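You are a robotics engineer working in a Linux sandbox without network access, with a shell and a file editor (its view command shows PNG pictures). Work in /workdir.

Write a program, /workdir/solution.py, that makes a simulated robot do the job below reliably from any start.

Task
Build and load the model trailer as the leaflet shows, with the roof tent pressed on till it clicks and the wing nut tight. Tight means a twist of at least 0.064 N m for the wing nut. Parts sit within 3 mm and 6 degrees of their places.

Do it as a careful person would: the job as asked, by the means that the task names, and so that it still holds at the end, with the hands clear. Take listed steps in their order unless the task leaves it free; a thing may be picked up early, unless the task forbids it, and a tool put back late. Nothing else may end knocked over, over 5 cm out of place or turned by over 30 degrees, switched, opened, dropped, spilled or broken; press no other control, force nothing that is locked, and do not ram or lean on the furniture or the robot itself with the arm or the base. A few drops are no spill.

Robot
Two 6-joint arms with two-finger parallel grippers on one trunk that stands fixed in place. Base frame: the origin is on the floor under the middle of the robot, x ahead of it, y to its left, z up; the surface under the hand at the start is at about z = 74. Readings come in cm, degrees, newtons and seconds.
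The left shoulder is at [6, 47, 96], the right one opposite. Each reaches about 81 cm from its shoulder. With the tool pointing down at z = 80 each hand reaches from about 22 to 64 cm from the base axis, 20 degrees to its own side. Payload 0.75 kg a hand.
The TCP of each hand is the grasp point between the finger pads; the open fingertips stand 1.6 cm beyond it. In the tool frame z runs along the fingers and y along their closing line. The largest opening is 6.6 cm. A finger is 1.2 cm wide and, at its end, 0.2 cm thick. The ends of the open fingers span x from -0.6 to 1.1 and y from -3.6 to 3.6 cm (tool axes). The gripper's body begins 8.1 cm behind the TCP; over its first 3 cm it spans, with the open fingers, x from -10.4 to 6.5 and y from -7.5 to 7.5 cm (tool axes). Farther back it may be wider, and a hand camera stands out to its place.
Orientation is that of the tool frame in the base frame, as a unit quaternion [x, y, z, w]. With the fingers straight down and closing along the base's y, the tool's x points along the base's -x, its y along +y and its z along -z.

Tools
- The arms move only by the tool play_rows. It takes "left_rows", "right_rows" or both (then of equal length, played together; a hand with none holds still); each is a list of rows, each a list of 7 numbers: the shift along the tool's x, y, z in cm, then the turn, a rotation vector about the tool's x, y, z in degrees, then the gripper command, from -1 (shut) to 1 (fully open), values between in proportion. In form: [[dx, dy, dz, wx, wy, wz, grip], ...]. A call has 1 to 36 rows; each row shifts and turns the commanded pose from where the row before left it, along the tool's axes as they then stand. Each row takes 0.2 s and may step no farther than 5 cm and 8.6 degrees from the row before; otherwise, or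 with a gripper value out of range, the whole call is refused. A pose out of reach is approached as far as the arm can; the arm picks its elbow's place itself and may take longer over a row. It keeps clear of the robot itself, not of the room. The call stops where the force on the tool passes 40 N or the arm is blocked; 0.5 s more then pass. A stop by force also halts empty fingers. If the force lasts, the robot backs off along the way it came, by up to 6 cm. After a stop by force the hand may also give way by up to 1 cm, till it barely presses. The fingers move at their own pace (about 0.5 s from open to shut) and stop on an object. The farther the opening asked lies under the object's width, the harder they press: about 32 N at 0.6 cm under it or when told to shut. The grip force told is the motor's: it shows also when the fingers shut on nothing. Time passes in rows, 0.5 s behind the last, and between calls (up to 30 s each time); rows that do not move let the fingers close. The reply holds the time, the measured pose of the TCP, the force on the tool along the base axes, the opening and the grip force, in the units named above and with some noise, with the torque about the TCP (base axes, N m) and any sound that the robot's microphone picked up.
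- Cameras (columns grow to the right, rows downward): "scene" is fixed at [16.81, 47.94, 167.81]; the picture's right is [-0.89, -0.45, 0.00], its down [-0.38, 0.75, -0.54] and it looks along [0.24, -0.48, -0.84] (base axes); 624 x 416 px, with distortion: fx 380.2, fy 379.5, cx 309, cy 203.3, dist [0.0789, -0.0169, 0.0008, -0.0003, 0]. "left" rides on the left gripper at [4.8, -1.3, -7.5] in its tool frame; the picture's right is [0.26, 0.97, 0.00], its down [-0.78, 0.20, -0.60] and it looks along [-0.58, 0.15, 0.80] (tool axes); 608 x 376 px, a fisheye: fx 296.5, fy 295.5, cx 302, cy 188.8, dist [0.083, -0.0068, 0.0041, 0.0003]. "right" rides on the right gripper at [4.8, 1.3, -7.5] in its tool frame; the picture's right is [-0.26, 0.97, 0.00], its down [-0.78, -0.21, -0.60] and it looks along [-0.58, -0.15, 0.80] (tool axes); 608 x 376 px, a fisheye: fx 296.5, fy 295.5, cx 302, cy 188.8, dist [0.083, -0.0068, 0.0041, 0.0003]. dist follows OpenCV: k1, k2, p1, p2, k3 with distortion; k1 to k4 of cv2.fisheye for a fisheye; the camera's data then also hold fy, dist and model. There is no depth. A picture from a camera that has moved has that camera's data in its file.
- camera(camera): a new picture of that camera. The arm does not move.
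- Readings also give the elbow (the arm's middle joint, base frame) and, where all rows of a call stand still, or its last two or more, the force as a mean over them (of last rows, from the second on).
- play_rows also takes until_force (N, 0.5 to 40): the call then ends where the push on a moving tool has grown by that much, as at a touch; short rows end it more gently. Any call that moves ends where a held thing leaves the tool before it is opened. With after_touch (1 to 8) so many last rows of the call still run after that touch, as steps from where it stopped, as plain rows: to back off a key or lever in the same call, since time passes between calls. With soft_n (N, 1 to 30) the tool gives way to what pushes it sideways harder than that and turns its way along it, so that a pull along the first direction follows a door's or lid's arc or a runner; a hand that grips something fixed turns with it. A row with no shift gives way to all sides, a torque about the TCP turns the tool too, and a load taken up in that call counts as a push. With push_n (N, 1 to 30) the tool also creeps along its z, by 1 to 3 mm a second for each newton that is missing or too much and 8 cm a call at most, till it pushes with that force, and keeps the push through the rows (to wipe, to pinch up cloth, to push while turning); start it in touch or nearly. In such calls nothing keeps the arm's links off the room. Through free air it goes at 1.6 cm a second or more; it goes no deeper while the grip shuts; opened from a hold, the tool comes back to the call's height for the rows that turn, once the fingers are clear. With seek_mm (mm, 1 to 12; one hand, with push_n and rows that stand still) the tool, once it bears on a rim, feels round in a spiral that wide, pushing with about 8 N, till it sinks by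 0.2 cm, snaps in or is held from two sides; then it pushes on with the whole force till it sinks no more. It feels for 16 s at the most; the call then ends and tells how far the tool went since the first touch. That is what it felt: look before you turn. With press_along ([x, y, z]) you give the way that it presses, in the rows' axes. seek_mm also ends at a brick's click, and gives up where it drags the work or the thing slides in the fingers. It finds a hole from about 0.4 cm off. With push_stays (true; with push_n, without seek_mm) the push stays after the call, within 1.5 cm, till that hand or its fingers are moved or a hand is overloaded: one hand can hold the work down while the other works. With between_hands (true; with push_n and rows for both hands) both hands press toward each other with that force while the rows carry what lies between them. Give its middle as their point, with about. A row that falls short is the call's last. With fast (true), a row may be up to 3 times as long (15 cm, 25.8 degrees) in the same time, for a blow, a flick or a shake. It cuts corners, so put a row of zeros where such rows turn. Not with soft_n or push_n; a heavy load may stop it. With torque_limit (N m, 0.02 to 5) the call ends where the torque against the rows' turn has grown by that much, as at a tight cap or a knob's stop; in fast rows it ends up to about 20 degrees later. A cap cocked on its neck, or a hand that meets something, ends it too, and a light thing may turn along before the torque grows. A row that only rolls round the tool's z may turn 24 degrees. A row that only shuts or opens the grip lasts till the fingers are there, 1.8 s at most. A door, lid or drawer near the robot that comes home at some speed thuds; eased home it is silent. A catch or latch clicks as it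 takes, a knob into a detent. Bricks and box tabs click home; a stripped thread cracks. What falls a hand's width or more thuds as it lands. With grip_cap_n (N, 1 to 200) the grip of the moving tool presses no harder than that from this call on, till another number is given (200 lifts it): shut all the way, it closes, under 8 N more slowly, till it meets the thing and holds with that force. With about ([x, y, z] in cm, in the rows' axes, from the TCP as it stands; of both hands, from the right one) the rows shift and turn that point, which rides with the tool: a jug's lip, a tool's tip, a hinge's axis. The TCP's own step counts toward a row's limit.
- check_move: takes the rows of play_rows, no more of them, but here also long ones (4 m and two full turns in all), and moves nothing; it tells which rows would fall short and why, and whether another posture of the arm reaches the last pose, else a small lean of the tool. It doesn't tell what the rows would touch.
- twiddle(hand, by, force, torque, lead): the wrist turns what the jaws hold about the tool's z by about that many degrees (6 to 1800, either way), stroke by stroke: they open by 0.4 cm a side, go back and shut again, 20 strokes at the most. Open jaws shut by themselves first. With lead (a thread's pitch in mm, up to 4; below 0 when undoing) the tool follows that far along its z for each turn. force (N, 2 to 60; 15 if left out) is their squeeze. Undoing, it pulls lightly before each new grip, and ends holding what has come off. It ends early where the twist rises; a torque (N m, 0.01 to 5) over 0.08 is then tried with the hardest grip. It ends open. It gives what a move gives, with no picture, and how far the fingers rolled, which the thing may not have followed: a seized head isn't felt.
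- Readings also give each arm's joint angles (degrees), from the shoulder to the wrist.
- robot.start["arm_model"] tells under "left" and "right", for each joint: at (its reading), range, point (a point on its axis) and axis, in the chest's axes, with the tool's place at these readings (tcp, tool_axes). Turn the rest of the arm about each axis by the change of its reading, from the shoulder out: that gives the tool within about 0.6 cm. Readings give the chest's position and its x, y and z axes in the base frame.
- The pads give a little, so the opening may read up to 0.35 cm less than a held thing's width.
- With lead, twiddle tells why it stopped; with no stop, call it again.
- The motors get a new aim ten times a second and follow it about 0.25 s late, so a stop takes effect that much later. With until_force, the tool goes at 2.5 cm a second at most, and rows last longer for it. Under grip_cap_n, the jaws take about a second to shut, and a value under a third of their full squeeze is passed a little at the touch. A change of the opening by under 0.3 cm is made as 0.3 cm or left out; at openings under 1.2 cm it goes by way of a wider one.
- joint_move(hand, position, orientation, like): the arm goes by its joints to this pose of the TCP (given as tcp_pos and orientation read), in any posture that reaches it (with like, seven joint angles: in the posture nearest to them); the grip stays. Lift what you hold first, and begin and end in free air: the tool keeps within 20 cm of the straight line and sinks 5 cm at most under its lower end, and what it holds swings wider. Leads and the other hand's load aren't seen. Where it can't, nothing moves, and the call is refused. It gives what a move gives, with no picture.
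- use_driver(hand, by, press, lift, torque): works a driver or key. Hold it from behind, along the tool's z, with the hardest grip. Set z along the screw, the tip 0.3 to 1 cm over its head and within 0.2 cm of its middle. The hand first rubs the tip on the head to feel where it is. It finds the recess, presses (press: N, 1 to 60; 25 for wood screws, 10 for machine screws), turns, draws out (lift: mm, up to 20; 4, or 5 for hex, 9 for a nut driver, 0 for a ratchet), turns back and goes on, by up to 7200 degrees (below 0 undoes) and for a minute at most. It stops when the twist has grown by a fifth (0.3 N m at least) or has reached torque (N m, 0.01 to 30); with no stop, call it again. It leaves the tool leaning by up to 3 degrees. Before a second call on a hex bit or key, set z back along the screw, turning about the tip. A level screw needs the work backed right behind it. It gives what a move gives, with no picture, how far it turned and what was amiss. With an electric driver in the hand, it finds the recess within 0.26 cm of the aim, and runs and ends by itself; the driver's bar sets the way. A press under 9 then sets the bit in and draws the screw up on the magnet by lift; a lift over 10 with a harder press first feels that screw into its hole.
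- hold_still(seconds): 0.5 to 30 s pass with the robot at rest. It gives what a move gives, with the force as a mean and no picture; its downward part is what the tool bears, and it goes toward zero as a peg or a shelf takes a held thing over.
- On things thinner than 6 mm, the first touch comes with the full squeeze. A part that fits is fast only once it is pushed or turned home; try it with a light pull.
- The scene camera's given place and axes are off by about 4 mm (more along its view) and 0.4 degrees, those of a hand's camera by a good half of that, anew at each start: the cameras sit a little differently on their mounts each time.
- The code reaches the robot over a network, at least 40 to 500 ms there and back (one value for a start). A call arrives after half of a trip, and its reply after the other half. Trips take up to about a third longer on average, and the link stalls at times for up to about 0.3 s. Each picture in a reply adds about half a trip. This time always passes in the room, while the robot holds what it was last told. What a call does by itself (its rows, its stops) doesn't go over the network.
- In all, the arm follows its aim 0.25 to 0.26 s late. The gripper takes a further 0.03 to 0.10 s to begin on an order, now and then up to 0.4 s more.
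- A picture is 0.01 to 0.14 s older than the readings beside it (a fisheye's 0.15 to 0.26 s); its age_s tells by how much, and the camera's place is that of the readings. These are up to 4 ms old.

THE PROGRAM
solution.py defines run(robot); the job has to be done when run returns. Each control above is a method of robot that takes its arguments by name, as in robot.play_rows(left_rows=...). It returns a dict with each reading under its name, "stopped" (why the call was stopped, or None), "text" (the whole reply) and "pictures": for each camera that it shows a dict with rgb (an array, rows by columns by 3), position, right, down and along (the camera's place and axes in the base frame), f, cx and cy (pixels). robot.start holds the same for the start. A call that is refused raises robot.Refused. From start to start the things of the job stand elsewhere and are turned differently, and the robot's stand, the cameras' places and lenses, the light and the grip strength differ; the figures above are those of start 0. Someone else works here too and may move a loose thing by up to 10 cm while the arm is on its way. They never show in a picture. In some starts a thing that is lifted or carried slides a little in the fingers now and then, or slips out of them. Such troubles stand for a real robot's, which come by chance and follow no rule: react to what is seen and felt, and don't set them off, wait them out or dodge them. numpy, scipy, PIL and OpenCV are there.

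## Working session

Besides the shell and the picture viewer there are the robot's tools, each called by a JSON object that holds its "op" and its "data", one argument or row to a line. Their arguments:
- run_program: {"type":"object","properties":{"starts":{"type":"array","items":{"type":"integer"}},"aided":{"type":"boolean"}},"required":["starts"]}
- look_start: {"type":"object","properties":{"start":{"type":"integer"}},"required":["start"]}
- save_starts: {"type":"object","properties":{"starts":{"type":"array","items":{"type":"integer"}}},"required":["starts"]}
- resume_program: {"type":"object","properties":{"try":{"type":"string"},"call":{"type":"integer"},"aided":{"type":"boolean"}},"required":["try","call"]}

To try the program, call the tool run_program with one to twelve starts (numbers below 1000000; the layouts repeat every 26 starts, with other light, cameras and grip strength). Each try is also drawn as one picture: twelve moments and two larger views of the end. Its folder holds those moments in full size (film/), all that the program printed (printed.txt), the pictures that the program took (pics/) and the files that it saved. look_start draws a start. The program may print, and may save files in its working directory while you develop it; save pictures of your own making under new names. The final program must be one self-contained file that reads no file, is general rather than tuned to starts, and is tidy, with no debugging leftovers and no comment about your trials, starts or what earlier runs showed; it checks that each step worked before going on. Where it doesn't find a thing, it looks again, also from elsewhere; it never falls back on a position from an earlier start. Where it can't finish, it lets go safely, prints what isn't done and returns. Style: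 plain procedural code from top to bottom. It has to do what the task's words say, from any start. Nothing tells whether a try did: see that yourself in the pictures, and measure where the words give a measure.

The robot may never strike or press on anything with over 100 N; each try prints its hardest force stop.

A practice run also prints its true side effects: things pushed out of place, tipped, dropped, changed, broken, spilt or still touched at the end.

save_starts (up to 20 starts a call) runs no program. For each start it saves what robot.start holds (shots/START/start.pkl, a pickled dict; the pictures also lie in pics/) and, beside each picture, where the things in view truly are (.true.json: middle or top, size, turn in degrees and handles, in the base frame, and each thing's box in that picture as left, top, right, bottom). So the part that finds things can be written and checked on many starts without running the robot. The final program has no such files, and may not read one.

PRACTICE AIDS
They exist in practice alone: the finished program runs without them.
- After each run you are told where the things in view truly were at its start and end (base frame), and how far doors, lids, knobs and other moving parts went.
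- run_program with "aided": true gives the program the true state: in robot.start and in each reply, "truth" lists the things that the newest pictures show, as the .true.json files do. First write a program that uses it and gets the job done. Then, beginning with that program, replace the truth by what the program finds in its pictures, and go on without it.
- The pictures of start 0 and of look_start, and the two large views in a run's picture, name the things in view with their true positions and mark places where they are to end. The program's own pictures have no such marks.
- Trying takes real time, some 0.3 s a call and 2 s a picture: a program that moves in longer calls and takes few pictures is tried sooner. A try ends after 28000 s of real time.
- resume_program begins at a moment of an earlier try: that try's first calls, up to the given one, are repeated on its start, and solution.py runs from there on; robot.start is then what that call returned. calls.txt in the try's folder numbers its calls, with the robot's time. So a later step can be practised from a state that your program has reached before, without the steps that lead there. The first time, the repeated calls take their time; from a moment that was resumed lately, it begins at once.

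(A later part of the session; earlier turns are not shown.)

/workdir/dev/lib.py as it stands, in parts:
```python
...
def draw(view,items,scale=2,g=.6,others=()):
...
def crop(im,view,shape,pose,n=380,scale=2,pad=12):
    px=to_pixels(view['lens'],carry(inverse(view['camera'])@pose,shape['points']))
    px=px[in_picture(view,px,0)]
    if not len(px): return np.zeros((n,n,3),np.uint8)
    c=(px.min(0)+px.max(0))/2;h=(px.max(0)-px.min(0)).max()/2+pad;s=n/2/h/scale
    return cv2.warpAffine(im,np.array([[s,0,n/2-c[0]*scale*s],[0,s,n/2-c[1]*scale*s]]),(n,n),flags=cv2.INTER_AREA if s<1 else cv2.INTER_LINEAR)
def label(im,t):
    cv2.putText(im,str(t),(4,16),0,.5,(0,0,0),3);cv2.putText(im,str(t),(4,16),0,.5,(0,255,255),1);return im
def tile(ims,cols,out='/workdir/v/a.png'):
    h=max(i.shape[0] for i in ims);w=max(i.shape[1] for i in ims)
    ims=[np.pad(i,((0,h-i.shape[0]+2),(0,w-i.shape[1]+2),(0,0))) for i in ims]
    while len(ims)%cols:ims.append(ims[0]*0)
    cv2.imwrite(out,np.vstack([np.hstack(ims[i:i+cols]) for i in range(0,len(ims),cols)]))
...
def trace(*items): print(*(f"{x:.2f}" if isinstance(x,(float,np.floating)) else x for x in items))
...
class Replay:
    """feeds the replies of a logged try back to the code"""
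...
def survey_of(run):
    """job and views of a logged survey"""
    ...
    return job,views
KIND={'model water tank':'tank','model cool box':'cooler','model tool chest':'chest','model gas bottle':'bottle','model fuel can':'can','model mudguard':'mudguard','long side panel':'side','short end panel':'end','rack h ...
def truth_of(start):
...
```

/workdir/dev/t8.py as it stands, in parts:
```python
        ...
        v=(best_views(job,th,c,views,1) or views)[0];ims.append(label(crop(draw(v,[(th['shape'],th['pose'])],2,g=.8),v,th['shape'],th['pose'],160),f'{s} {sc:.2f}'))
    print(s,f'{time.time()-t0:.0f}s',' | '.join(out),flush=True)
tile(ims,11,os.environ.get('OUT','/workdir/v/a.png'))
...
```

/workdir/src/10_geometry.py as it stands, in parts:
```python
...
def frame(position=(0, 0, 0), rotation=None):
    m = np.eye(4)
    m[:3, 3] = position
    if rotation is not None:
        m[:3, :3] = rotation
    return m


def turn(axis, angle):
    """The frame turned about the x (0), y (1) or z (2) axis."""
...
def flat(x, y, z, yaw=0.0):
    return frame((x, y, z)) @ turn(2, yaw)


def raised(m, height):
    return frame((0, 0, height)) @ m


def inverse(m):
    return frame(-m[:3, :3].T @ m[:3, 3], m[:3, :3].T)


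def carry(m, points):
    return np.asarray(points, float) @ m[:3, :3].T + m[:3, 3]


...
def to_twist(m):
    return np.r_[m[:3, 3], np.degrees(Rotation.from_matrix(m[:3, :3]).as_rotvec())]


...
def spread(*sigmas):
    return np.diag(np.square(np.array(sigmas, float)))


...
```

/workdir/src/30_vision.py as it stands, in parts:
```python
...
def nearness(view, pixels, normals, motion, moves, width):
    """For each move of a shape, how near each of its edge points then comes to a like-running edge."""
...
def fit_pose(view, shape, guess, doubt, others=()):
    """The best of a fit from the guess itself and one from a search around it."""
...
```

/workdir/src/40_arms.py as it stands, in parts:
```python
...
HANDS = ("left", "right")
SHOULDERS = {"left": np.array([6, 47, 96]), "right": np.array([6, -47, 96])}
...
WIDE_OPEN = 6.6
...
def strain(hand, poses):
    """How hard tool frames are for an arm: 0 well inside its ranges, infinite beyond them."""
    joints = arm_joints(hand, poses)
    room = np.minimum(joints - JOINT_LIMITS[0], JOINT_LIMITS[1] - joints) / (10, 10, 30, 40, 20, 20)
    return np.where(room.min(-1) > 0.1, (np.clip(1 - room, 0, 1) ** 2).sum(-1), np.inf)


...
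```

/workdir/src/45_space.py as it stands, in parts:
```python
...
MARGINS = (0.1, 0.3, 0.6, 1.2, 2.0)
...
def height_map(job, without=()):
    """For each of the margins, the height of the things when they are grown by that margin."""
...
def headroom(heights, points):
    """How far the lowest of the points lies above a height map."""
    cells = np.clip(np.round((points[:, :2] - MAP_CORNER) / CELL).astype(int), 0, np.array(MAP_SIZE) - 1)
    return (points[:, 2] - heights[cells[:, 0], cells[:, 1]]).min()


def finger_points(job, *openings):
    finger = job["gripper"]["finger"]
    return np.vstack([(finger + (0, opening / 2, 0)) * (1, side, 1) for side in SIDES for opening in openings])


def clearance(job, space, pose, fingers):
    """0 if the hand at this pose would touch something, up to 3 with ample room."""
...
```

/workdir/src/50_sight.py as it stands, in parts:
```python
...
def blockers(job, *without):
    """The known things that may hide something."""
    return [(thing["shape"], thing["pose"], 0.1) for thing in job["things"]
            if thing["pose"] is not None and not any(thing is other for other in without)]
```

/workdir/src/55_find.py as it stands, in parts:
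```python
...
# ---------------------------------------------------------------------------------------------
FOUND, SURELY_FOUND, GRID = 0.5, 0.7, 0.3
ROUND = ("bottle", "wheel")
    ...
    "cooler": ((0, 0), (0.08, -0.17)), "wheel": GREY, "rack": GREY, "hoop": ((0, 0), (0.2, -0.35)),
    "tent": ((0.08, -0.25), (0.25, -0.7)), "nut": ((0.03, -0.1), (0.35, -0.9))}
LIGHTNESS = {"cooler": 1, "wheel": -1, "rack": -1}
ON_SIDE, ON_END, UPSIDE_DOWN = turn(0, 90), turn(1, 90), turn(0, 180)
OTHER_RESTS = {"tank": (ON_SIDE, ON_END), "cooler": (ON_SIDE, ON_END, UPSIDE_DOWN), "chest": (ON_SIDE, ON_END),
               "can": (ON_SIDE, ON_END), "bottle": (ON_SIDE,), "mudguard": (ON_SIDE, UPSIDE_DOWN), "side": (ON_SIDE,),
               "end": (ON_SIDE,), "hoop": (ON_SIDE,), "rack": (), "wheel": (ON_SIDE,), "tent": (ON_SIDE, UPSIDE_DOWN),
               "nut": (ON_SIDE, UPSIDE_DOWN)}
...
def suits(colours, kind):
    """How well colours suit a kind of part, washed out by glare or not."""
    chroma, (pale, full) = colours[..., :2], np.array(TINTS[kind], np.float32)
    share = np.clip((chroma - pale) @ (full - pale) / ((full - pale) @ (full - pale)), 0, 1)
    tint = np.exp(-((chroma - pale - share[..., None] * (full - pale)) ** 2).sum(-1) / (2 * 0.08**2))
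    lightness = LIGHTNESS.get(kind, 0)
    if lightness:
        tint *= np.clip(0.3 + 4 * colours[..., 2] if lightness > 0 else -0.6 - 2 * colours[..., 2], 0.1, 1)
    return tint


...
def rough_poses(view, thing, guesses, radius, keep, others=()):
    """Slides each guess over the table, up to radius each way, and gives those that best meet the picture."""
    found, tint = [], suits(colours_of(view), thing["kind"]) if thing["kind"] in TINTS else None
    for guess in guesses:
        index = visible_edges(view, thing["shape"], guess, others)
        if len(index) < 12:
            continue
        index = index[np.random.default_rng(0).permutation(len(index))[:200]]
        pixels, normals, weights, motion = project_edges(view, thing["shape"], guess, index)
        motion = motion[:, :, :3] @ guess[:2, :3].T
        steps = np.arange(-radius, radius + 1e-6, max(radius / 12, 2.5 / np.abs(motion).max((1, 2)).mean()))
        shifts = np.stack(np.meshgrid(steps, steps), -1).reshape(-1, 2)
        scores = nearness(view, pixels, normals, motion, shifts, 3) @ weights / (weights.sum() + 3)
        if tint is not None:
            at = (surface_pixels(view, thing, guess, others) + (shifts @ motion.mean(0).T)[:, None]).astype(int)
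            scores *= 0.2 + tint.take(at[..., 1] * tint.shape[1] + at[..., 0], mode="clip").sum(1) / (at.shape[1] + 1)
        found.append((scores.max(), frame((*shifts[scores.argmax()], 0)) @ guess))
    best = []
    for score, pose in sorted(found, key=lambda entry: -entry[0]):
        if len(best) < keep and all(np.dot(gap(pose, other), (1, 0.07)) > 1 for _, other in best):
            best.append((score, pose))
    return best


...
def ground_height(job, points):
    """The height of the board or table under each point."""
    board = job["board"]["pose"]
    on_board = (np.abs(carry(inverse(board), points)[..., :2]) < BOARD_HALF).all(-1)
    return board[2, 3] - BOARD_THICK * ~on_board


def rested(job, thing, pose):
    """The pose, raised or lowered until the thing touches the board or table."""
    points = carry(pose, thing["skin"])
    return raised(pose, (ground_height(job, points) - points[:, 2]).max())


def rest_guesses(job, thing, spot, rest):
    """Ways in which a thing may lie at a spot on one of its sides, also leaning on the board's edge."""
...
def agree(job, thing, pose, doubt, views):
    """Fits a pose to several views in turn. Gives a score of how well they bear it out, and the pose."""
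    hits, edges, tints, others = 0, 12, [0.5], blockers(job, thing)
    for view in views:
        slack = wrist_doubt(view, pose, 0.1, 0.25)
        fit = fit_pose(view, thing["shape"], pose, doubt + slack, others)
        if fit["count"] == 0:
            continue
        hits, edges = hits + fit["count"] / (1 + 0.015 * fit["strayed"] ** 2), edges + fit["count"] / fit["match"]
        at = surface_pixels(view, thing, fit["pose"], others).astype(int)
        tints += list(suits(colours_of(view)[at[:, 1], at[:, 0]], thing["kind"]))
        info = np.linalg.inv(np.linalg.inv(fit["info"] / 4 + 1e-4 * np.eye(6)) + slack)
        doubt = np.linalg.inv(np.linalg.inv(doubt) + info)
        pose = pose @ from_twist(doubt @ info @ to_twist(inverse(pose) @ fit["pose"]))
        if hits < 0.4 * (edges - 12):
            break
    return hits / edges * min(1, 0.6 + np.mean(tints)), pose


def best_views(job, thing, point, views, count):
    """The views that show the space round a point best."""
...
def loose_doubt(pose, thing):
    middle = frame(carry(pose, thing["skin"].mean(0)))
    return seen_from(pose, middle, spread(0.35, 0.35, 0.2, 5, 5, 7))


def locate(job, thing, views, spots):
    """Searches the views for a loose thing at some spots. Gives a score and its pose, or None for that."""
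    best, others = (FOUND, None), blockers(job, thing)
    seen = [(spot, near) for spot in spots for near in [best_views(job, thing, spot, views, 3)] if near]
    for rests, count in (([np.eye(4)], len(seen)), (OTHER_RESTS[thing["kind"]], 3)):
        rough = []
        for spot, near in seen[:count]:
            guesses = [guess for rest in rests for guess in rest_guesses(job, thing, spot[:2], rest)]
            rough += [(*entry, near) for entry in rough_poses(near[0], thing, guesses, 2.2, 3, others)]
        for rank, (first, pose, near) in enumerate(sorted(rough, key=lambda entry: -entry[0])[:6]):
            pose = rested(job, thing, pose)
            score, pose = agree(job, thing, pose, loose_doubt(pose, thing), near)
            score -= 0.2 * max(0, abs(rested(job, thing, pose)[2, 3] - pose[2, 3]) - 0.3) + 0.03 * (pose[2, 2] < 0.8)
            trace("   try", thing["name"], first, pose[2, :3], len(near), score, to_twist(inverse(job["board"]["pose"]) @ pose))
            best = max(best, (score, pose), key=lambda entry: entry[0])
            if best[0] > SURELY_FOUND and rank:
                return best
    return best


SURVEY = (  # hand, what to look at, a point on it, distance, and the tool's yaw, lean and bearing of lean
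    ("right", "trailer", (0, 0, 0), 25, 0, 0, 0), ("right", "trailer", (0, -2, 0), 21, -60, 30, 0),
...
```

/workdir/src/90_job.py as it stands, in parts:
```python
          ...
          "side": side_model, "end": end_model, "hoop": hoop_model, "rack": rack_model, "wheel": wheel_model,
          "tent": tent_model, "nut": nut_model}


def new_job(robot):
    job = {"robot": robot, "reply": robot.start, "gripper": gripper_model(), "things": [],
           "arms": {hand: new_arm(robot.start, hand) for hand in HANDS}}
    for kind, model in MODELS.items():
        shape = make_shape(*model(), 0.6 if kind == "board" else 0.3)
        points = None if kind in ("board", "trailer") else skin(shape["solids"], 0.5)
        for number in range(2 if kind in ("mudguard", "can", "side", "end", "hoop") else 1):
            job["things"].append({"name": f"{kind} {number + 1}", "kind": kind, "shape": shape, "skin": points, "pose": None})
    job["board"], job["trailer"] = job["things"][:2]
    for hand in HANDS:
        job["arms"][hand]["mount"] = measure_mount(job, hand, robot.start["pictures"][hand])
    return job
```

```bash
cd /workdir; python3 - <<'E'
p='src/55_find.py';s=open(p).read()
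s=s.replace('''LIGHTNESS = {"cooler": 1, "wheel": -1, "rack": -1}''','''LIGHTNESS = {"cooler": (0.15, 9), "wheel": (-9, -0.8), "rack": (-9, -0.8), "nut": (-0.7, 9)}''')
s=s.replace('''    lightness = LIGHTNESS.get(kind, 0)
    if lightness:
        tint *= np.clip(0.3 + 4 * colours[..., 2] if lightness > 0 else -0.6 - 2 * colours[..., 2], 0.1, 1)
    return tint
''','''    dark, light = LIGHTNESS.get(kind, (-9, 9))
    return tint * np.clip(1 - 3.5 * np.maximum(dark - colours[..., 2], colours[..., 2] - light), 0.1, 1)
''')
a=s.index('def locate(');b=s.index('SURVEY = (')
s=s[:a]+'''def locate(job, thing, views, spots):
    """Searches the views for a loose thing at some spots. Gives a score and its pose, or None for that."""
    best, others = (FOUND, None), blockers(job, thing)
    for rests, count in (([np.eye(4)], len(spots)), (OTHER_RESTS[thing["kind"]], 4)):
        for spot in spots[:count]:
            near = best_views(job, thing, spot, views, 3)
            guesses = [guess for rest in rests for guess in rest_guesses(job, thing, spot[:2], rest)]
            for _, pose in rough_poses(near[0], thing, guesses, 2.2, 3, others) if near else ():
                pose = rested(job, thing, pose)
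                score, pose = agree(job, thing, pose, loose_doubt(pose, thing), near)
                score -= 0.2 * max(0, abs(rested(job, thing, pose)[2, 3] - pose[2, 3]) - 0.3) + 0.03 * (pose[2, 2] < 0.8)
                trace("   try", thing["name"], pose[2, :3], len(near), score, to_twist(inverse(job["board"]["pose"]) @ pose))
                best = max(best, (score, pose), key=lambda entry: entry[0])
                if score < 0.3:
                    break
            if best[0] > SURELY_FOUND:
                return best
    return best


'''+s[b:]
s=s.replace("hits, edges, tints, others = 0, 12, [0.5]","hits, edges, tints, others = 0, 6, [0.5]").replace("(edges - 12)","(edges - 6)")
open(p,'w').write(s)
E
cd dev; export OMP_NUM_THREADS=1; sed -i 's/^    print(s,/    print(s,/; s/;out.append(f.{sc:.2f}.)$//' t8.py; (OUT=/workdir/v/c.png python3 t8.py 012 "[12,16,17,20,22,25]" > /tmp/o2 2>&1 &) ; python3 t8.py 012 "[1,2,5,7,8,11]" | sed 's/| ches.*\(ERR\)/\1/;s/tank.*| tent/tent/'; sleep 15; cat /tmp/o2| sed 's/| ches.*\(ERR\)/\1/;s/tank.*| tent/tent/'; grep -c ERR /tmp/o2
```

```text
1 14s tent 0.82 [ -2.31 -40.8    1.24] T1 | nut 1 NONE
2 10s tent 0.84 [-12.56 -38.49   1.21] T0 | nut  0.71 [-6.58 43.38 -0.05] T0
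5 12s tent 0.81 [-14.27 -39.84   1.2 ] T2 | nut  0.70 [-17.66  25.73  -0.03] T1
7 14s tent 0.84 [ -9.44 -39.43   1.23] T0 | nut  0.72 [-17.89  34.74  -0.07] T0
8 18s tent 0.82 [ -9.02 -41.93   1.13] T7 | nut  0.62 [-17.99  21.13  -0.07] T1
11 16s tent 0.76 [-14.   -41.24   1.14] T10 | nut  0.70 [-17.76  29.27  -0.04] T1
12 15s tent 0.78 [ -1.97 -37.72   1.07] T0 | nut  0.63 [-14.39  25.16   0.83] T0
16 13s tent 0.83 [ -7.02 -39.     1.24] T1 | nut  0.65 [-16.25  22.37   0.84] T0
17 14s tent 0.74 [ -9.95 -41.52   1.1 ] T18 | nut  0.63 [-12.7   28.55   0.79] T0
20 17s tent 0.85 [ -6.61 -39.72   1.26] T1 | nut 1 NONE
22 23s tent 0.68 [ -8.77 -37.65   1.02] T176 | nut  0.58 [-11.27  23.58   0.86] T1
25 14s tent 0.82 [-11.19 -42.25   1.08] T6 | nut 1 NONE
0
```

```bash
cd /workdir/dev; cat > t12.py <<'E'
from lib import *
import sys,lib
ims=[]
for s,k,xy in [(1,'nut',(-17.5,31.4)),(20,'nut',(-15,31)),(25,'nut',(-7,43)),(22,'tent',(-8.8,-37.6))]:
    job,views=survey_of(f'012_start{s}');th=[t for t in job['things'] if t['kind']==k][0]
    sp=carry(job['board']['pose'],(*xy,.4))
    lib.FOUND=0.1
    sc,p=locate(job,th,views,[sp]);print(s,sc)
    for v in best_views(job,th,sp,views,3):
        f=fit_pose(v,th['shape'],p,spread(.1,.1,.1,1,1,3))
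        ims+=[label(crop(draw(v,[(th['shape'],f['pose'])],6,g=.8),v,th['shape'],p,290,6,6),f"{s} {f['match']:.2f} {f['count']:.0f}"),crop(draw(v,[],6,g=.8),v,th['shape'],p,290,6,6)]
    while len(ims)%6: ims.append(ims[0]*0)
tile(ims,6)
E
python3 t12.py | cut -c1-120
```

```text
   try nut 1 [-0.02  0.01  1.  ] 3 0.37 [ -17.55   31.36   -0.75    2.07   -0.41 -157.43]
   try nut 1 [-0.24  0.2   0.95] 3 0.41 [ -17.27   31.39   -0.68   22.43   -9.78 -144.72]
   try nut 1 [-0.04  0.05  1.  ] 3 0.42 [ -17.55   31.38   -0.73    3.69   -2.59 -147.99]
   try nut 1 [-0.    1.   -0.01] 3 0.26 [-16.49  32.08   0.59  53.1  -90.7  -89.97]
1 0.4154118988459581
   try nut 1 [ 0. -0.  1.] 3 0.25 [-16.52  29.98   0.02  -0.21   0.24 -99.68]
   try nut 1 [-0.  0. -1.] 3 0.21 [ -17.01   31.24    1.01 -138.06  115.35    0.23]
20 0.2479916430714384
   try nut 1 [0.   0.01 1.  ] 3 0.26 [  -7.29   41.86   -0.85   -0.27   -0.61 -170.56]
   try nut 1 [-0.29  0.95 -0.11] 3 0.24 [-7.12 41.82 -0.07 48.78 92.28 66.23]
25 0.25687254652649033
   try tent 1 [-0.01  0.01  1.  ] 3 0.86 [ -8.67 -37.64   0.07   0.38   0.4   -7.35]
   try tent 1 [-0.01 -0.    1.  ] 3 0.85 [ -8.69 -37.68   0.06  -0.1    0.55  -7.35]
   try tent 1 [-0.04 -0.01  1.  ] 3 0.45 [ -8.78 -37.61   0.14  -1.73   1.47  82.26]
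22 0.863950686772719
```

View /workdir/v/a.png

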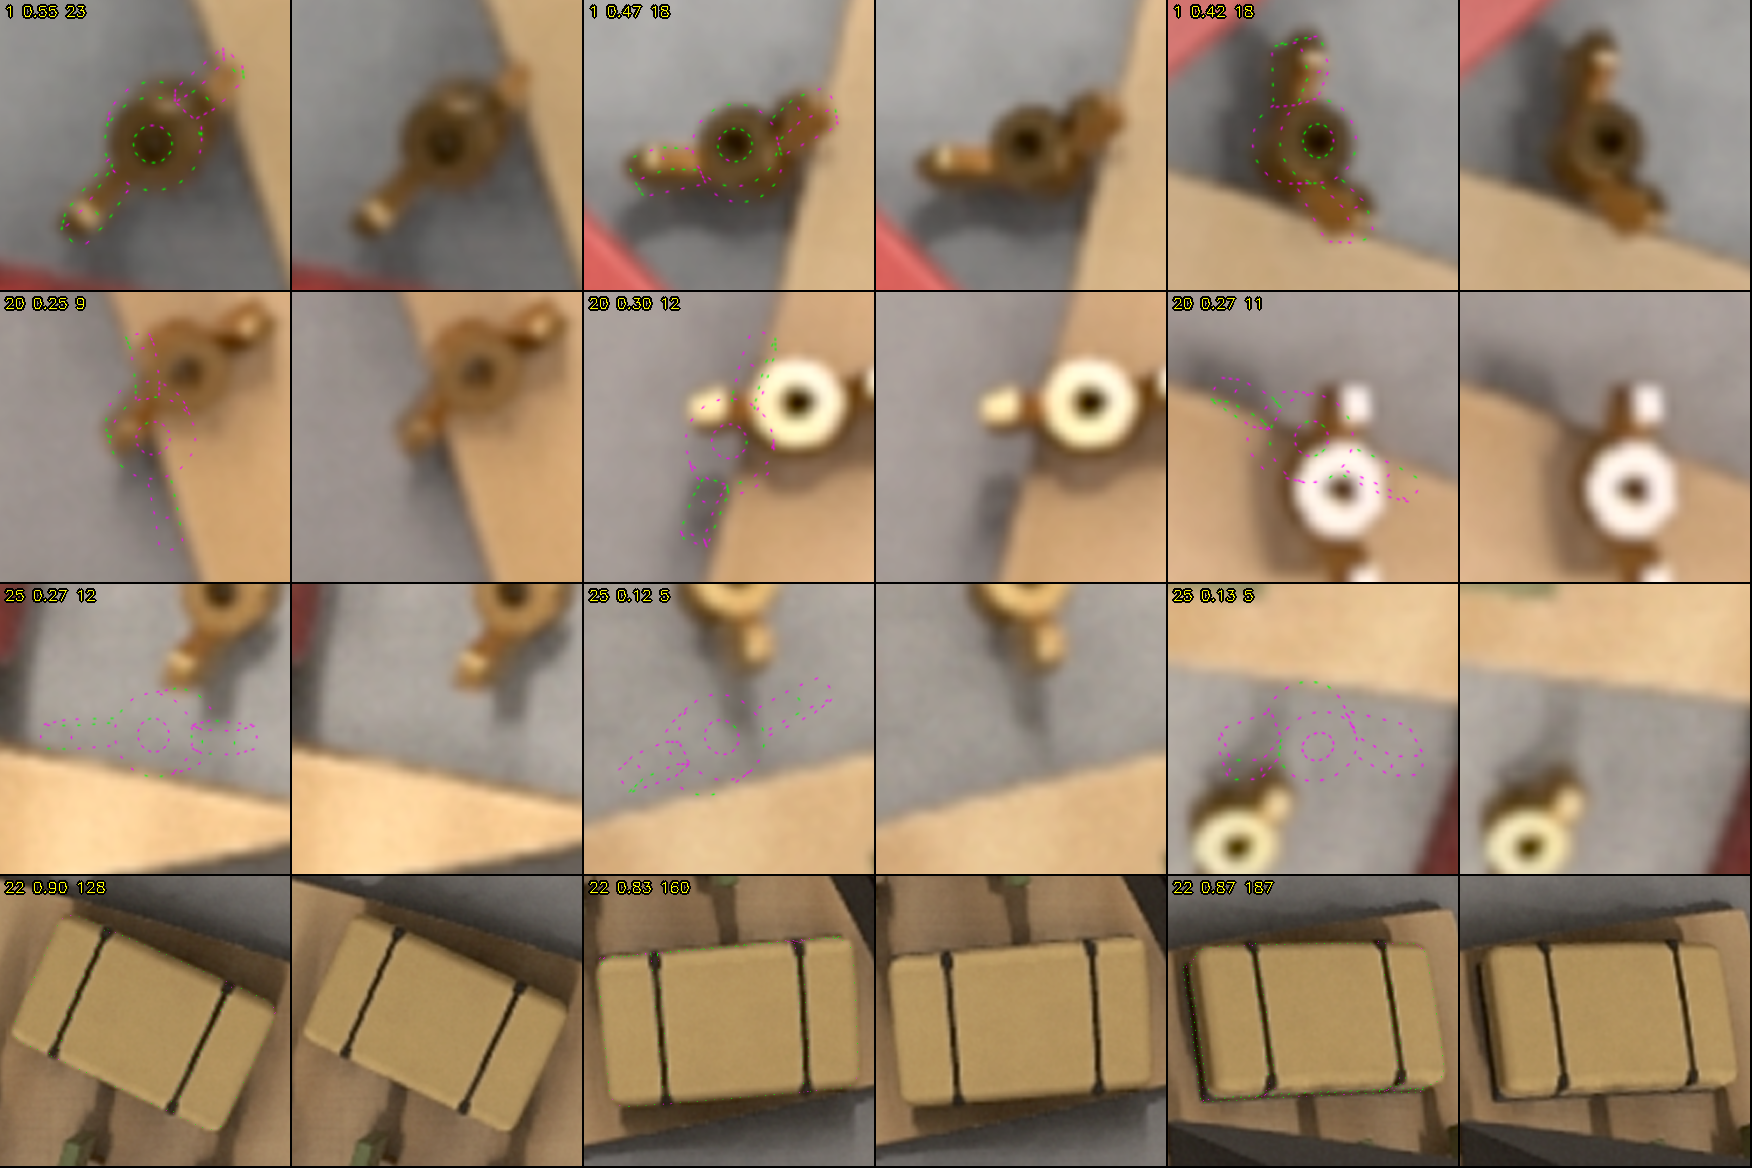

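```bash
cd /workdir; python3 - <<'E'
p='src/55_find.py';s=open(p).read()
s=s.replace('"nut": ((0.03, -0.1), (0.35, -0.9))}','"nut": ((0.12, -0.4), (0.5, -1.2))}')
s=s.replace('''"nut": (-0.7, 9)}''','''"nut": (-1.1, 9)}''')
s=s.replace('''    dark, light = LIGHTNESS.get(kind, (-9, 9))
''','''    if kind == "nut":
        tint = np.maximum(tint, np.clip(8 * colours[..., 2] - 1.5, 0, 1))
    dark, light = LIGHTNESS.get(kind, (-9, 9))
''')
s=s.replace('''        steps = np.arange(-radius, radius + 1e-6, max(radius / 12, 2.5 / np.abs(motion).max((1, 2)).mean()))
''','''        width = np.clip(np.ptp(pixels, axis=0).max() / 24, 1.2, 3)
        steps = np.arange(-radius, radius + 1e-6, max(radius / 14, 0.85 * width / np.abs(motion).max((1, 2)).mean()))
''').replace("nearness(view, pixels, normals, motion, shifts, 3)","nearness(view, pixels, normals, motion, shifts, width)")
s=s.replace('''    best, others = (FOUND, None), blockers(job, thing)
''','''    best, others, radius = (FOUND, None), blockers(job, thing), 0.6 + 0.35 * np.ptp(thing["skin"], axis=0).max()
''').replace("rough_poses(near[0], thing, guesses, 2.2, 3, others)","rough_poses(near[0], thing, guesses, radius, 3, others)")
s=s.replace("FOUND, SURELY_FOUND, GRID = 0.5, 0.7, 0.3","FOUND, SURELY_FOUND, GRID = 0.4, 0.7, 0.3")
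s=s.replace("+ 0.03 * (pose[2, 2] < 0.8)","+ 0.04 * (1 - pose[2, 2])")
open(p,'w').write(s)
p='dev/t8.py';s=open(p).read()
s=s.replace("    print(s,","    pickle.dump({'poses':{t['name']:t['pose'] for t in job['things']},'arms':job['arms']},open(f'/workdir/dev/found_{s}.pkl','wb'))\n    print(s,")
open(p,'w').write(s)
E
cd dev; export OMP_NUM_THREADS=1; (OUT=/workdir/v/c.png python3 t8.py 012 "[12,16,17,20,22,25]" > /tmp/o2 2>&1 &) ; python3 t8.py 012 "[1,2,5,7,8,11]" > /tmp/o1; sleep 25; cat /tmp/o1 /tmp/o2| sed 's/tank.*| tent/tent/'; grep -c "ERR\|NONE" /tmp/o1 /tmp/o2
```

```text
1 19s tent 0.85 [ -2.36 -40.75   1.24] T0 | nut  0.44 [-17.54  31.37   0.12] T20
2 17s tent 0.85 [-12.57 -38.5    1.21] T0 | nut  0.70 [-6.59 43.38 -0.05] T0
5 14s tent 0.86 [-14.32 -39.89   1.19] T1 | nut  0.63 [-17.65  25.75  -0.03] T1
7 15s tent 0.84 [ -9.45 -39.44   1.23] T1 | nut  0.72 [-17.9   34.74  -0.08] T0
8 21s tent 0.87 [ -9.01 -41.89   1.11] T9 | nut  0.63 [-17.99  21.14  -0.07] T1
11 11s tent 0.79 [-13.99 -41.24   1.25] T10 | nut  0.71 [-17.76  29.26  -0.04] T0
12 21s tent 0.82 [ -1.92 -37.67   1.05] T1 | nut  0.64 [-14.37  25.16   0.83] T0
16 17s tent 0.82 [ -7.01 -38.99   1.24] T1 | nut  0.63 [-16.25  22.35   0.83] T0
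17 12s tent 0.78 [ -9.99 -41.51   1.11] T18 | nut  0.65 [-12.7   28.54   0.79] T0
20 22s tent 0.86 [ -6.6  -39.74   1.27] T1 | nut  0.64 [-15.81  30.73   0.82] T0
22 20s tent 0.86 [ -8.66 -37.64   1.25] T1 | nut  0.64 [-11.3   23.58   0.8 ] T1
25 12s tent 0.86 [-11.18 -42.18   1.06] T9 | nut  0.58 [-6.58 44.07 -0.06] T1
/tmp/o1:0
/tmp/o2:0
```

```bash
cd /workdir; cat > src/60_plan.py <<'E'
# ---------------------------------------------------------------------------------------------
# Planning: which hand takes a part how, and where it sets it down on the way if it has to.
# ---------------------------------------------------------------------------------------------
FINGERTIP = np.array([0.4, 0, 1.66])
ALL_ROUND = range(0, 180, 15)
GRIPS = {  # bearings of the closing line, the width there, points to hold, how far the fingertips go past them, cost
    "tank": [((90,), 4.2, [(0, 0, 1.75)], 0.3, 0), ((0,), 5.6, [(0, 0, 1.75)], 0.3, 0.4)],
    "cooler": [((90,), 4.1, [(0, 0, 1.75)], 0.3, 0), ((0,), 5.5, [(0, 0, 1.75)], 0.3, 0.4)],
    "chest": [((90,), 3.45, [(0, 0, 1.55)], 0.25, 0), ((0,), 5.8, [(0, 0, 1.55)], 0.25, 0.6)],
    "can": [((90,), 1.58, [(0, 0, 2.5)], 0.2, 0), ((0,), 3.36, [(0, 0, 2.3)], 0.15, 0.1)],
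    "bottle": [(ALL_ROUND, 2.16, [(0, 0, 2.1)], 0.35, 0)],
    "mudguard": [((90,), 2.6, [(0, 0, 2.05)], 0.65, 0)],
    "side": [((90,), 0.56, [(x, 0, 1.6) for x in (0, -2, 2, -4, 4, -6.7, 6.7)], 0.5, 0)],
    "end": [((90,), 0.56, [(x, 0, 1.6) for x in (0, -1.6, 1.6, -4, 4)], 0.5, 0)],
    "hoop": [((90,), 0.86, [(x, 0, 6.9) for x in (0, -1.8, 1.8, -5.2, 5.2)], 0.7, 0),
             ((0,), 0.86, [(x, 0, 4.8) for x in (-5.6, 5.6)], 0.3, 0.6)],
    "rack": [((0,), 0.45, [(x, y, 0.85) for x in (-5.07, 5.07) for y in (0, -2.2, 2.2)], 0.45, 0)],
    "wheel": [(ALL_ROUND, 5.66, [(0, 0, 1.1)], 0.35, 0)],
    "tent": [((90,), 5.18, [(0, 0, 1.4)], 0.35, 0)],
    "nut": [((0,), 3.02, [(0, 0, 1.1)], 0.65, 0)]}
CRAMPED = (np.inf, 1.2, 0.3, 0.0)
FINGER_PLAY, RELAY_COST = 1.0, 2.0


def grasps_of(kind):
    """The tool's frames in the part's frame, with the widths that they hold and their costs."""
    leans = np.r_[-60:61:5, 70:291:10]
    entries = [(frame(point) @ turn(2, bearing + flip) @ turn(1, 180 + lean) @ frame((0, 0, depth) - FINGERTIP),
                width, cost + 0.1 * np.hypot(*point[:2]))
               for bearings, width, points, depth, cost in GRIPS[kind]
               for bearing in bearings for flip in (-90, 90) for point in points for lean in leans]
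    poses, widths, costs = map(np.array, zip(*entries))
    if kind == "nut":
        poses = poses @ frame((FINGERTIP[0] - 0.1, 0, 0))
    return {"poses": poses, "widths": widths, "costs": costs}


def hold_costs(poses, grasps):
    """For each pose of a part, each hand and each grasp: how hard it is to hold the part so and lift it."""
    tools = np.array(poses)[:, None] @ grasps["poses"]
    lean = np.degrees(np.arccos(np.clip(-tools[..., 2, 2], -1, 1)))
    usable = (lean < 56) & (np.abs(tools[..., 2, 1]) < 0.45)
    costs = np.full((len(HANDS), *lean.shape), np.inf)
    for k, hand in enumerate(HANDS):
        costs[k, usable] = (strain(hand, tools[usable]) + strain(hand, raised(tools[usable], 3))) / 2
    return (costs + (lean / 45) ** 2 + grasps["costs"] / 2).transpose(1, 0, 2)


def likenesses(part, pose):
    """The poses in which a part looks and fits the same."""
    step = 15 if part["kind"] in ROUND else 360 if part["kind"] == "rack" else 180
    return [pose @ turn(2, angle) for angle in range(0, 360, step)]


def relay_poses(job, part, space):
    """Free poses on the board, within reach of both hands, upright or lying as the part does now."""
    board = job["board"]["pose"]
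    spots = carry(board, [(x, y, 0) for x in np.arange(-13, 12.1, 1.5) for y in np.arange(-20, 32, 1.5)])
    reach = np.max([np.linalg.norm((spots - SHOULDERS[hand])[:, :2], axis=1) for hand in HANDS], axis=0)
    rests = [] if part["kind"] in ("side", "end", "hoop") else [np.eye(4)]
    up = part["pose"][2, :3]
    if up[2] < 0.7:
        axis = np.eye(3)[np.abs(up).argmax()] * np.sign(up[np.abs(up).argmax()])
        rests.append(frame(rotation=Rotation.align_vectors([(0, 0, 1)], [axis])[0].as_matrix()))
    poses, middle, points = [], part["skin"].mean(0), part["skin"][::5]
    for rest in rests:
        rest = rest @ frame(-middle)
        rest = raised(rest, -carry(rest, part["skin"])[:, 2].min())
        taken = []
        for spot in spots[np.argsort(reach)]:
            if len(taken) < 5 and all(np.linalg.norm(spot - other) > 3.5 for other in taken):
                free = [pose for yaw in range(0, 360, 15) for pose in [flat(*spot, yaw) @ rest]
                        if headroom(space[3], carry(pose, points) * (1, 1, 0) + (0, 0, spot[2] + MARGINS[3])) > -0.1
                        and ground_height(job, carry(pose, points)).min() > spot[2] - 0.1]
                poses, taken = poses + free, taken + [spot] * bool(free)
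    return poses


def plan_move(job, part, place):
    """The first leg of the cheapest way of a part to its place, as a dict, or None if there is no way."""
    grasps, space = part["grasps"], height_map(job, [part["name"]])
    goals = likenesses(part, place)
    poses = [part["pose"], *goals, *relay_poses(job, part, space)]
    costs, first = hold_costs(poses, grasps), 1 + len(goals)
    for hand, grasp in part["failed"]:
        costs[0, HANDS.index(hand), np.linalg.norm(grasps["poses"] - grasp, axis=(1, 2)) < 0.4] += 0.7
    costs[1:first] *= 1.5
    checked, shape = np.zeros(costs.shape[::2], bool), costs.shape[1:]
    while True:
        values = [np.r_[np.inf, np.zeros(len(goals)), np.full(len(poses) - first, np.inf)]]
        for _ in range(2):
            onward = (costs + values[-1][:, None, None]).min(0)
            values.append(np.r_[values[0][:first], (costs[first:] + onward).min((1, 2)) + RELAY_COST])
        node, legs = 0, []
        for value in values[::-1]:
            onward = costs + value[:, None, None]
            totals = costs[node] + onward.min(0)
            if totals.min() == np.inf:
                return None
            hand, grasp = np.unravel_index(totals.argmin(), shape)
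            legs.append((node, onward[:, hand, grasp].argmin(), hand, grasp, totals.min()))
            node = legs[-1][1]
            if node < first:
                break
        unchecked = [(node, grasp) for *ends, _, grasp, _ in legs for node in ends if not checked[node, grasp]]
        if not unchecked:
            _, node, hand, grasp, cost = legs[0]
            return {"hand": HANDS[hand], "grasp": grasps["poses"][grasp], "width": grasps["widths"][grasp],
                    "goal": poses[node], "last": node < first, "cost": cost}
        for node, grasp in set(unchecked):
            fingers = finger_points(job, min(WIDE_OPEN, grasps["widths"][grasp] + FINGER_PLAY))
            costs[node, :, grasp] += CRAMPED[clearance(job, space, poses[node] @ grasps["poses"][grasp], fingers)]
            checked[node, grasp] = True
E
python3 - <<'E'
p='/workdir/src/90_job.py';s=open(p).read()
s=s.replace('''

def new_job''','''HOLDERS = {"side 1": (-12.5, -10.05, 1.33, 90), "side 2": (-12.5, 10.95, 1.33, 90), "end 1": (-13, -27.55, 1.33, 90),
           "end 2": (-8, -27.55, 1.33, 90), "hoop 1": (-3, -25.54, 1.33, 90), "hoop 2": (1.8, -25.54, 1.33, 90),
           "rack 1": (10.53, -29.05, 1.08, 0)}
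STEPS = (  # the leaflet: each part, what carries it, its place on that (x, y, z, yaw) and how deep it enters there
    ("mudguard", "trailer", (8, -1, -1.8, 90), 1.06), ("mudguard", "trailer", (-8, -1, -1.8, 90), 1.06),
    ("tank", "trailer", (0, 5.6, 0, 0), 0.5), ("cooler", "trailer", (0, 0, 0, 0), 0.5),
    ("chest", "trailer", (0, -5.6, 0, 0), 0.5), ("can", "trailer", (2.7, 12.7, -0.6, 90), 0.5),
    ("can", "trailer", (-2.7, 12.7, -0.6, 90), 0.5), ("bottle", "trailer", (0, 15, -0.6, 0), 0.65),
    ("side", "trailer", (5.6, 0, 0, 90), 1.1), ("side", "trailer", (-5.6, 0, 0, 90), 1.1),
    ("end", "trailer", (0, 9.4, 0, 0), 1.1), ("end", "trailer", (0, -9.4, 0, 0), 1.1),
    ("hoop", "trailer", (0, 9.4, 0, 0), 1.1), ("hoop", "trailer", (0, -9.4, 0, 0), 1.1),
    ("rack", "trailer", (0, 0, 7.33, 0), 1.0), ("wheel", "rack", (0, -5.22, 0.3, 0), 3.15),
    ("tent", "rack", (0, 3.7, 0.3, 90), 0.5), ("nut", "rack", (0, -5.22, 2.52, 0), 0.93))


def new_job''',1).replace('nut_model}HOLDERS','nut_model}\nHOLDERS')
s=s.replace('''        for number in range(2 if''','''        grasps = grasps_of(kind) if kind in GRIPS else None
        for number in range(2 if''').replace('''"skin": points, "pose": None})''','''"skin": points,
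                                  "grasps": grasps, "pose": None, "failed": [], "seat": None})''')
open(p,'w').write(s)
E
cat > dev/plan2.py <<'E'
from lib import *
import sys
def load(s,off=None):
    job=new_job(Replay(f'012_start{s}'));d=pickle.load(open(f'/workdir/dev/found_{s}.pkl','rb'));job['arms']=d['arms']
    for t in job['things']: t['pose']=d['poses'][t['name']]
    return job
def lean_of(m): return np.degrees(np.arccos(-m[2,2]))
def dry(job):
    out=[];done=set()
    for kind,base,pl,depth in STEPS:
        b=[t for t in job['things'] if t['kind']==base][0];place=b['pose']@flat(*pl)
        part=min([t for t in job['things'] if t['kind']==kind and t['name'] not in done],key=lambda t:np.linalg.norm(t['pose'][:3,3]-place[:3,3]))
        s=kind[:4]
        for k in range(4):
            m=plan_move(job,part,place)
            if m is None: s+=' NONE';break
            s+=f" {m['hand'][0].upper()}{lean_of(part['pose']@m['grasp']):.0f}>{lean_of(m['goal']@m['grasp']):.0f}"
            if m['last']: s+=f"({m['cost']:.1f})";break
            part['pose']=m['goal']
        part['pose']=place;done.add(part['name']);out.append(s)
    return ' | '.join(out)
if __name__=='__main__':
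  for s in eval(sys.argv[1]):
    job=load(s);t0=time.time();r=dry(job);print(s,job['board']['pose'][:2,3].round(),f'{time.time()-t0:.0f}s',r,flush=True)
E
cd dev; python3 plan2.py "[1,7,16,20,5]"
```

```text
1 [46. -1.] 9s mudg NONE | mudg NONE | tank L26>30(2.1) | cool L3>0 R20>20(1.1) | ches L1>0 R5>5(0.8) | can NONE | can L9>10(0.1) | bott L9>10(0.5) | side R15>15(1.3) | side R15>15(0.5) | end NONE | end R5>5(0.8) | hoop R30>30(2.0) | hoop R0>0(0.0) | rack R5>5(0.7) | whee L1>0 R5>5(0.1) | tent R25>25(1.3) | nut NONE
7 [ 46. -12.] 5s mudg NONE | mudg NONE | tank L24>30 R5>5(0.0) | cool L6>5 R5>5(0.5) | ches L21>20 R5>5(0.9) | can L0>0 R25>25(1.0) | can L29>30(1.8) | bott R25>25(1.1) | side R10>10(0.5) | side R0>0(0.3) | end NONE | end R5>5(0.9) | hoop R15>15(0.3) | hoop R0>0(0.0) | rack R0>0(0.6) | whee L4>5 R5>5(0.0) | tent R5>5(0.4) | nut NONE
16 [51. -6.] 8s mudg NONE | mudg NONE | tank NONE | cool L23>35 R20>20(1.1) | ches L26>25 R25>25(1.7) | can L45>45(4.7) | can L30>30(1.7) | bott L35>35(3.3) | side R25>25(2.3) | side R10>10(0.5) | end NONE | end R5>5(1.2) | hoop R25>25(1.6) | hoop R5>5(0.0) | rack R5>5(0.7) | whee L3>15 R20>20(0.5) | tent R29>30(1.8) | nut L0>0 R20>20(1.2)
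20 [51. -2.] 15s mudg NONE | mudg NONE | tank L44>55(6.0) | cool L35>50 R30>30(1.9) | ches L15>15 R10>10(1.6) | can L30>30(2.3) | can L20>20(0.8) | bott L40>40(3.2) | side R30>30(2.8) | side R5>5(0.9) | end NONE | end R5>5(0.8) | hoop R35>35(2.7) | hoop R5>5(0.1) | rack R10>10(0.9) | whee L9>10 R15>15(0.3) | tent R35>35(2.3) | nut L0>0 R20>20(1.4)
5 [56. -2.] 23s mudg NONE | mudg NONE | tank NONE | cool NONE | ches NONE | can L45>45(3.9) | can L30>30(1.6) | bott NONE | side NONE | side R15>15(1.2) | end NONE | end R15>15(1.7) | hoop R55>55(5.1) | hoop R20>20(0.6) | rack R25>25(1.9) | whee L14>15 R25>25(1.6) | tent NONE | nut NONE
```

```bash
cd /workdir; python3 - <<'E'
p='src/60_plan.py';s=open(p).read()
a=s.index('ALL_ROUND');b=s.index('def hold_costs')
s=s[:a]+'''ACROSS_X, ACROSS_Y, ACROSS_Z = [turn(2, 90)], [np.eye(4)], [turn(0, 90)]
ALL_ROUND = [turn(2, angle) for angle in range(0, 180, 15)]
GRIPS = {  # closing lines, the width there, points to hold, how far the fingertips go past them, and a cost
    "tank": [(ACROSS_Y, 4.2, [(0, 0, 1.85)], 0.3, 0), (ACROSS_X, 5.6, [(0, 0, 1.85)], 0.3, 0.4)],
    "cooler": [(ACROSS_Y, 4.1, [(0, 0, 1.9)], 0.3, 0), (ACROSS_X, 5.5, [(0, 0, 1.9)], 0.3, 0.4)],
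    "chest": [(ACROSS_Y, 3.45, [(0, 0, 1.65)], 0.25, 0), (ACROSS_X, 5.8, [(0, 0, 1.65)], 0.25, 0.6)],
    "can": [(ACROSS_Y, 1.58, [(0, 0, 2.6)], 0.2, 0), (ACROSS_X, 3.36, [(0, 0, 2.5), (0, 0, 1.2)], 0.1, 0.1),
            (ACROSS_Z, 4.47, [(0, 0, 2.23)], 0.15, 0.5)],
    "bottle": [(ALL_ROUND, 2.16, [(0, 0, 2.2), (0, 0, 1.2)], 0.3, 0), (ACROSS_Z, 4.38, [(0, 0, 2.19)], 0.3, 0.5)],
    "mudguard": [(ACROSS_Y, 2.6, [(0, 0, 2.05)], 0.5, 0)],
    "side": [(ACROSS_Y, 0.56, [(x, 0, 1.7) for x in (0, -2, 2, -4, 4, -6.7, 6.7)], 0.5, 0)],
    "end": [(ACROSS_Y, 0.56, [(x, 0, z) for x in (0, -1.6, 1.6, -4, 4)], 0.5, cost) for z, cost in ((1.7, 0), (2.3, 0.3))],
    "hoop": [(ACROSS_Y, 0.86, [(x, 0, 6.9) for x in (0, -1.8, 1.8, -5.2, 5.2)], 0.7, 0),
             (ACROSS_X, 0.86, [(x, 0, 4.8) for x in (-5.6, 5.6)], 0.1, 0.6)],
    "rack": [(ACROSS_X, 0.45, [(x, y, 0.85) for x in (-5.07, 5.07) for y in (0, -2.2, 2.2)], 0.45, 0)],
    "wheel": [(ALL_ROUND, 5.66, [(0, 0, 1.1)], 0.35, 0)],
    "tent": [(ACROSS_Y, 5.18, [(0, 0, 1.45)], 0.35, 0)],
    "nut": [(ACROSS_X, 3.02, [(0, 0, 1.1)], 0.65, 0), (ACROSS_X, 3.02, [(0, 0, 1.3)], 0.2, 1.5),
            (ACROSS_Y, 1.26, [(0, 0, 0.6)], 0.25, 1.0)]}
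CRAMPED = (np.inf, 1.0, 0.3, 0.0)
PLAY_TO_TAKE, PLAY_TO_LEAVE, RELAY_COST = 0.8, 0.4, 2.0


def grasps_of(kind):
    """The tool's frames in the part's frame, with the widths that they hold and their costs."""
    leans, tip = np.r_[-60:61:5, 70:291:10], FINGERTIP * (0.25 if kind == "nut" else 1, 1, 1)
    entries = [(frame(point) @ line @ turn(2, flip) @ turn(1, 180 + lean) @ frame((0, 0, depth) - tip),
                width, cost + 0.1 * np.hypot(*point[:2]))
               for lines, width, points, depth, cost in GRIPS[kind]
               for line in lines for flip in (0, 180) for point in points for lean in leans]
    return dict(zip(("poses", "widths", "costs"), map(np.array, zip(*entries))))


'''+s[b:]
s=s.replace('''            fingers = finger_points(job, min(WIDE_OPEN, grasps["widths"][grasp] + FINGER_PLAY))
''','''            opening = grasps["widths"][grasp] + (PLAY_TO_LEAVE if 0 < node < first else PLAY_TO_TAKE)
            fingers = finger_points(job, min(WIDE_OPEN, opening))
''')
s=s.replace("goals = likenesses(part, place)","goals = likenesses(part, raised(place, LET_GO.get(part[\"kind\"], 0)))").replace("CRAMPED = (","LET_GO = {\"mudguard\": 0.5}\nCRAMPED = (")
open(p,'w').write(s)
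E
cd dev; python3 plan2.py "[1,7,16,11,12,25]"
```

```text
1 [46. -1.] 43s mudg L0>0 R35>35(4.6) | mudg L24>30(2.0) | tank L26>30(2.1) | cool L3>0 R15>15(1.1) | ches L6>5 R0>0(0.6) | can L2>0 L35>55(4.0) | can L9>10(0.1) | bott L9>10(0.5) | side R20>20(1.3) | side R15>15(0.4) | end NONE | end R1>0(0.3) | hoop R30>30(2.0) | hoop R0>0(0.0) | rack R5>5(0.7) | whee L1>0 R5>5(0.1) | tent R25>25(1.3) | nut L19>10 R10>10(0.8)
7 [ 46. -12.] 10s mudg L1>5 R20>20(1.6) | mudg L0>0 R15>15(1.4) | tank L24>30 R5>5(0.0) | cool L6>5 R5>5(0.5) | ches L21>20 R10>10(0.4) | can L0>0 R25>25(1.0) | can L29>30(1.8) | bott R25>25(1.1) | side R10>10(0.2) | side R0>0(0.0) | end R10>10(1.7) | end R1>0(0.3) | hoop R15>15(0.3) | hoop R0>0(0.0) | rack R0>0(0.6) | whee L4>5 R5>5(0.0) | tent R1>0(0.2) | nut L5>5 R0>0(0.6)
16 [51. -6.] 25s mudg NONE | mudg L4>10 R10>10(1.4) | tank NONE | cool L23>35 R20>20(1.1) | ches L26>25 R5>5(1.0) | can L45>45(4.6) | can L30>30(1.7) | bott L40>40(2.5) | side R25>25(2.3) | side R10>10(0.2) | end R20>20(3.6) | end R5>5(0.3) | hoop R25>25(1.6) | hoop R5>5(0.0) | rack R5>5(0.7) | whee L3>15 R20>20(0.5) | tent R29>30(1.8) | nut L0>0 R20>20(1.2)
11 [ 46. -12.] 11s mudg L0>0 R15>15(1.4) | mudg L1>5 R15>15(1.3) | tank L20>20 R5>5(0.0) | cool L28>35 R0>0(0.5) | ches L20>20 R5>5(0.4) | can L3>0 R20>20(0.9) | can L30>30(1.4) | bott L45>45(3.5) | side R10>10(0.1) | side R0>0(0.0) | end R5>5(1.7) | end R0>0(0.3) | hoop R10>10(0.3) | hoop R0>0(0.0) | rack R1>0(0.6) | whee L4>5 R0>0(0.0) | tent R10>0(0.2) | nut L10>10 R0>0(0.6)
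12 [46. -2.] 37s mudg L1>5 R25>25(3.7) | mudg L25>30(2.2) | tank L36>35(2.2) | cool L21>20 R15>15(0.8) | ches L6>5 R0>0(0.8) | can L20>20(0.9) | can L41>50(3.5) | bott L14>15(0.7) | side R20>20(1.0) | side R15>15(0.3) | end R20>20(3.5) | end R1>0(0.3) | hoop R25>25(1.7) | hoop R1>0(0.0) | rack R5>5(0.7) | whee L1>0 R5>5(0.0) | tent R19>20(1.1) | nut L0>0 R5>5(0.7)
25 [46. -2.] 9s mudg L1>0 R35>35(4.2) | mudg L30>30(2.4) | tank L36>35(2.3) | cool L20>20 R15>15(0.8) | ches L15>15 R5>5(0.8) | can L24>25(0.9) | can L9>10(0.2) | bott L41>50(4.0) | side R20>20(1.2) | side R15>15(0.4) | end NONE | end R1>0(0.3) | hoop R25>25(1.9) | hoop R0>0(0.0) | rack R5>5(0.7) | whee L1>0 R5>5(0.1) | tent R21>25(1.2) | nut L1>0 R10>10(0.8)
```

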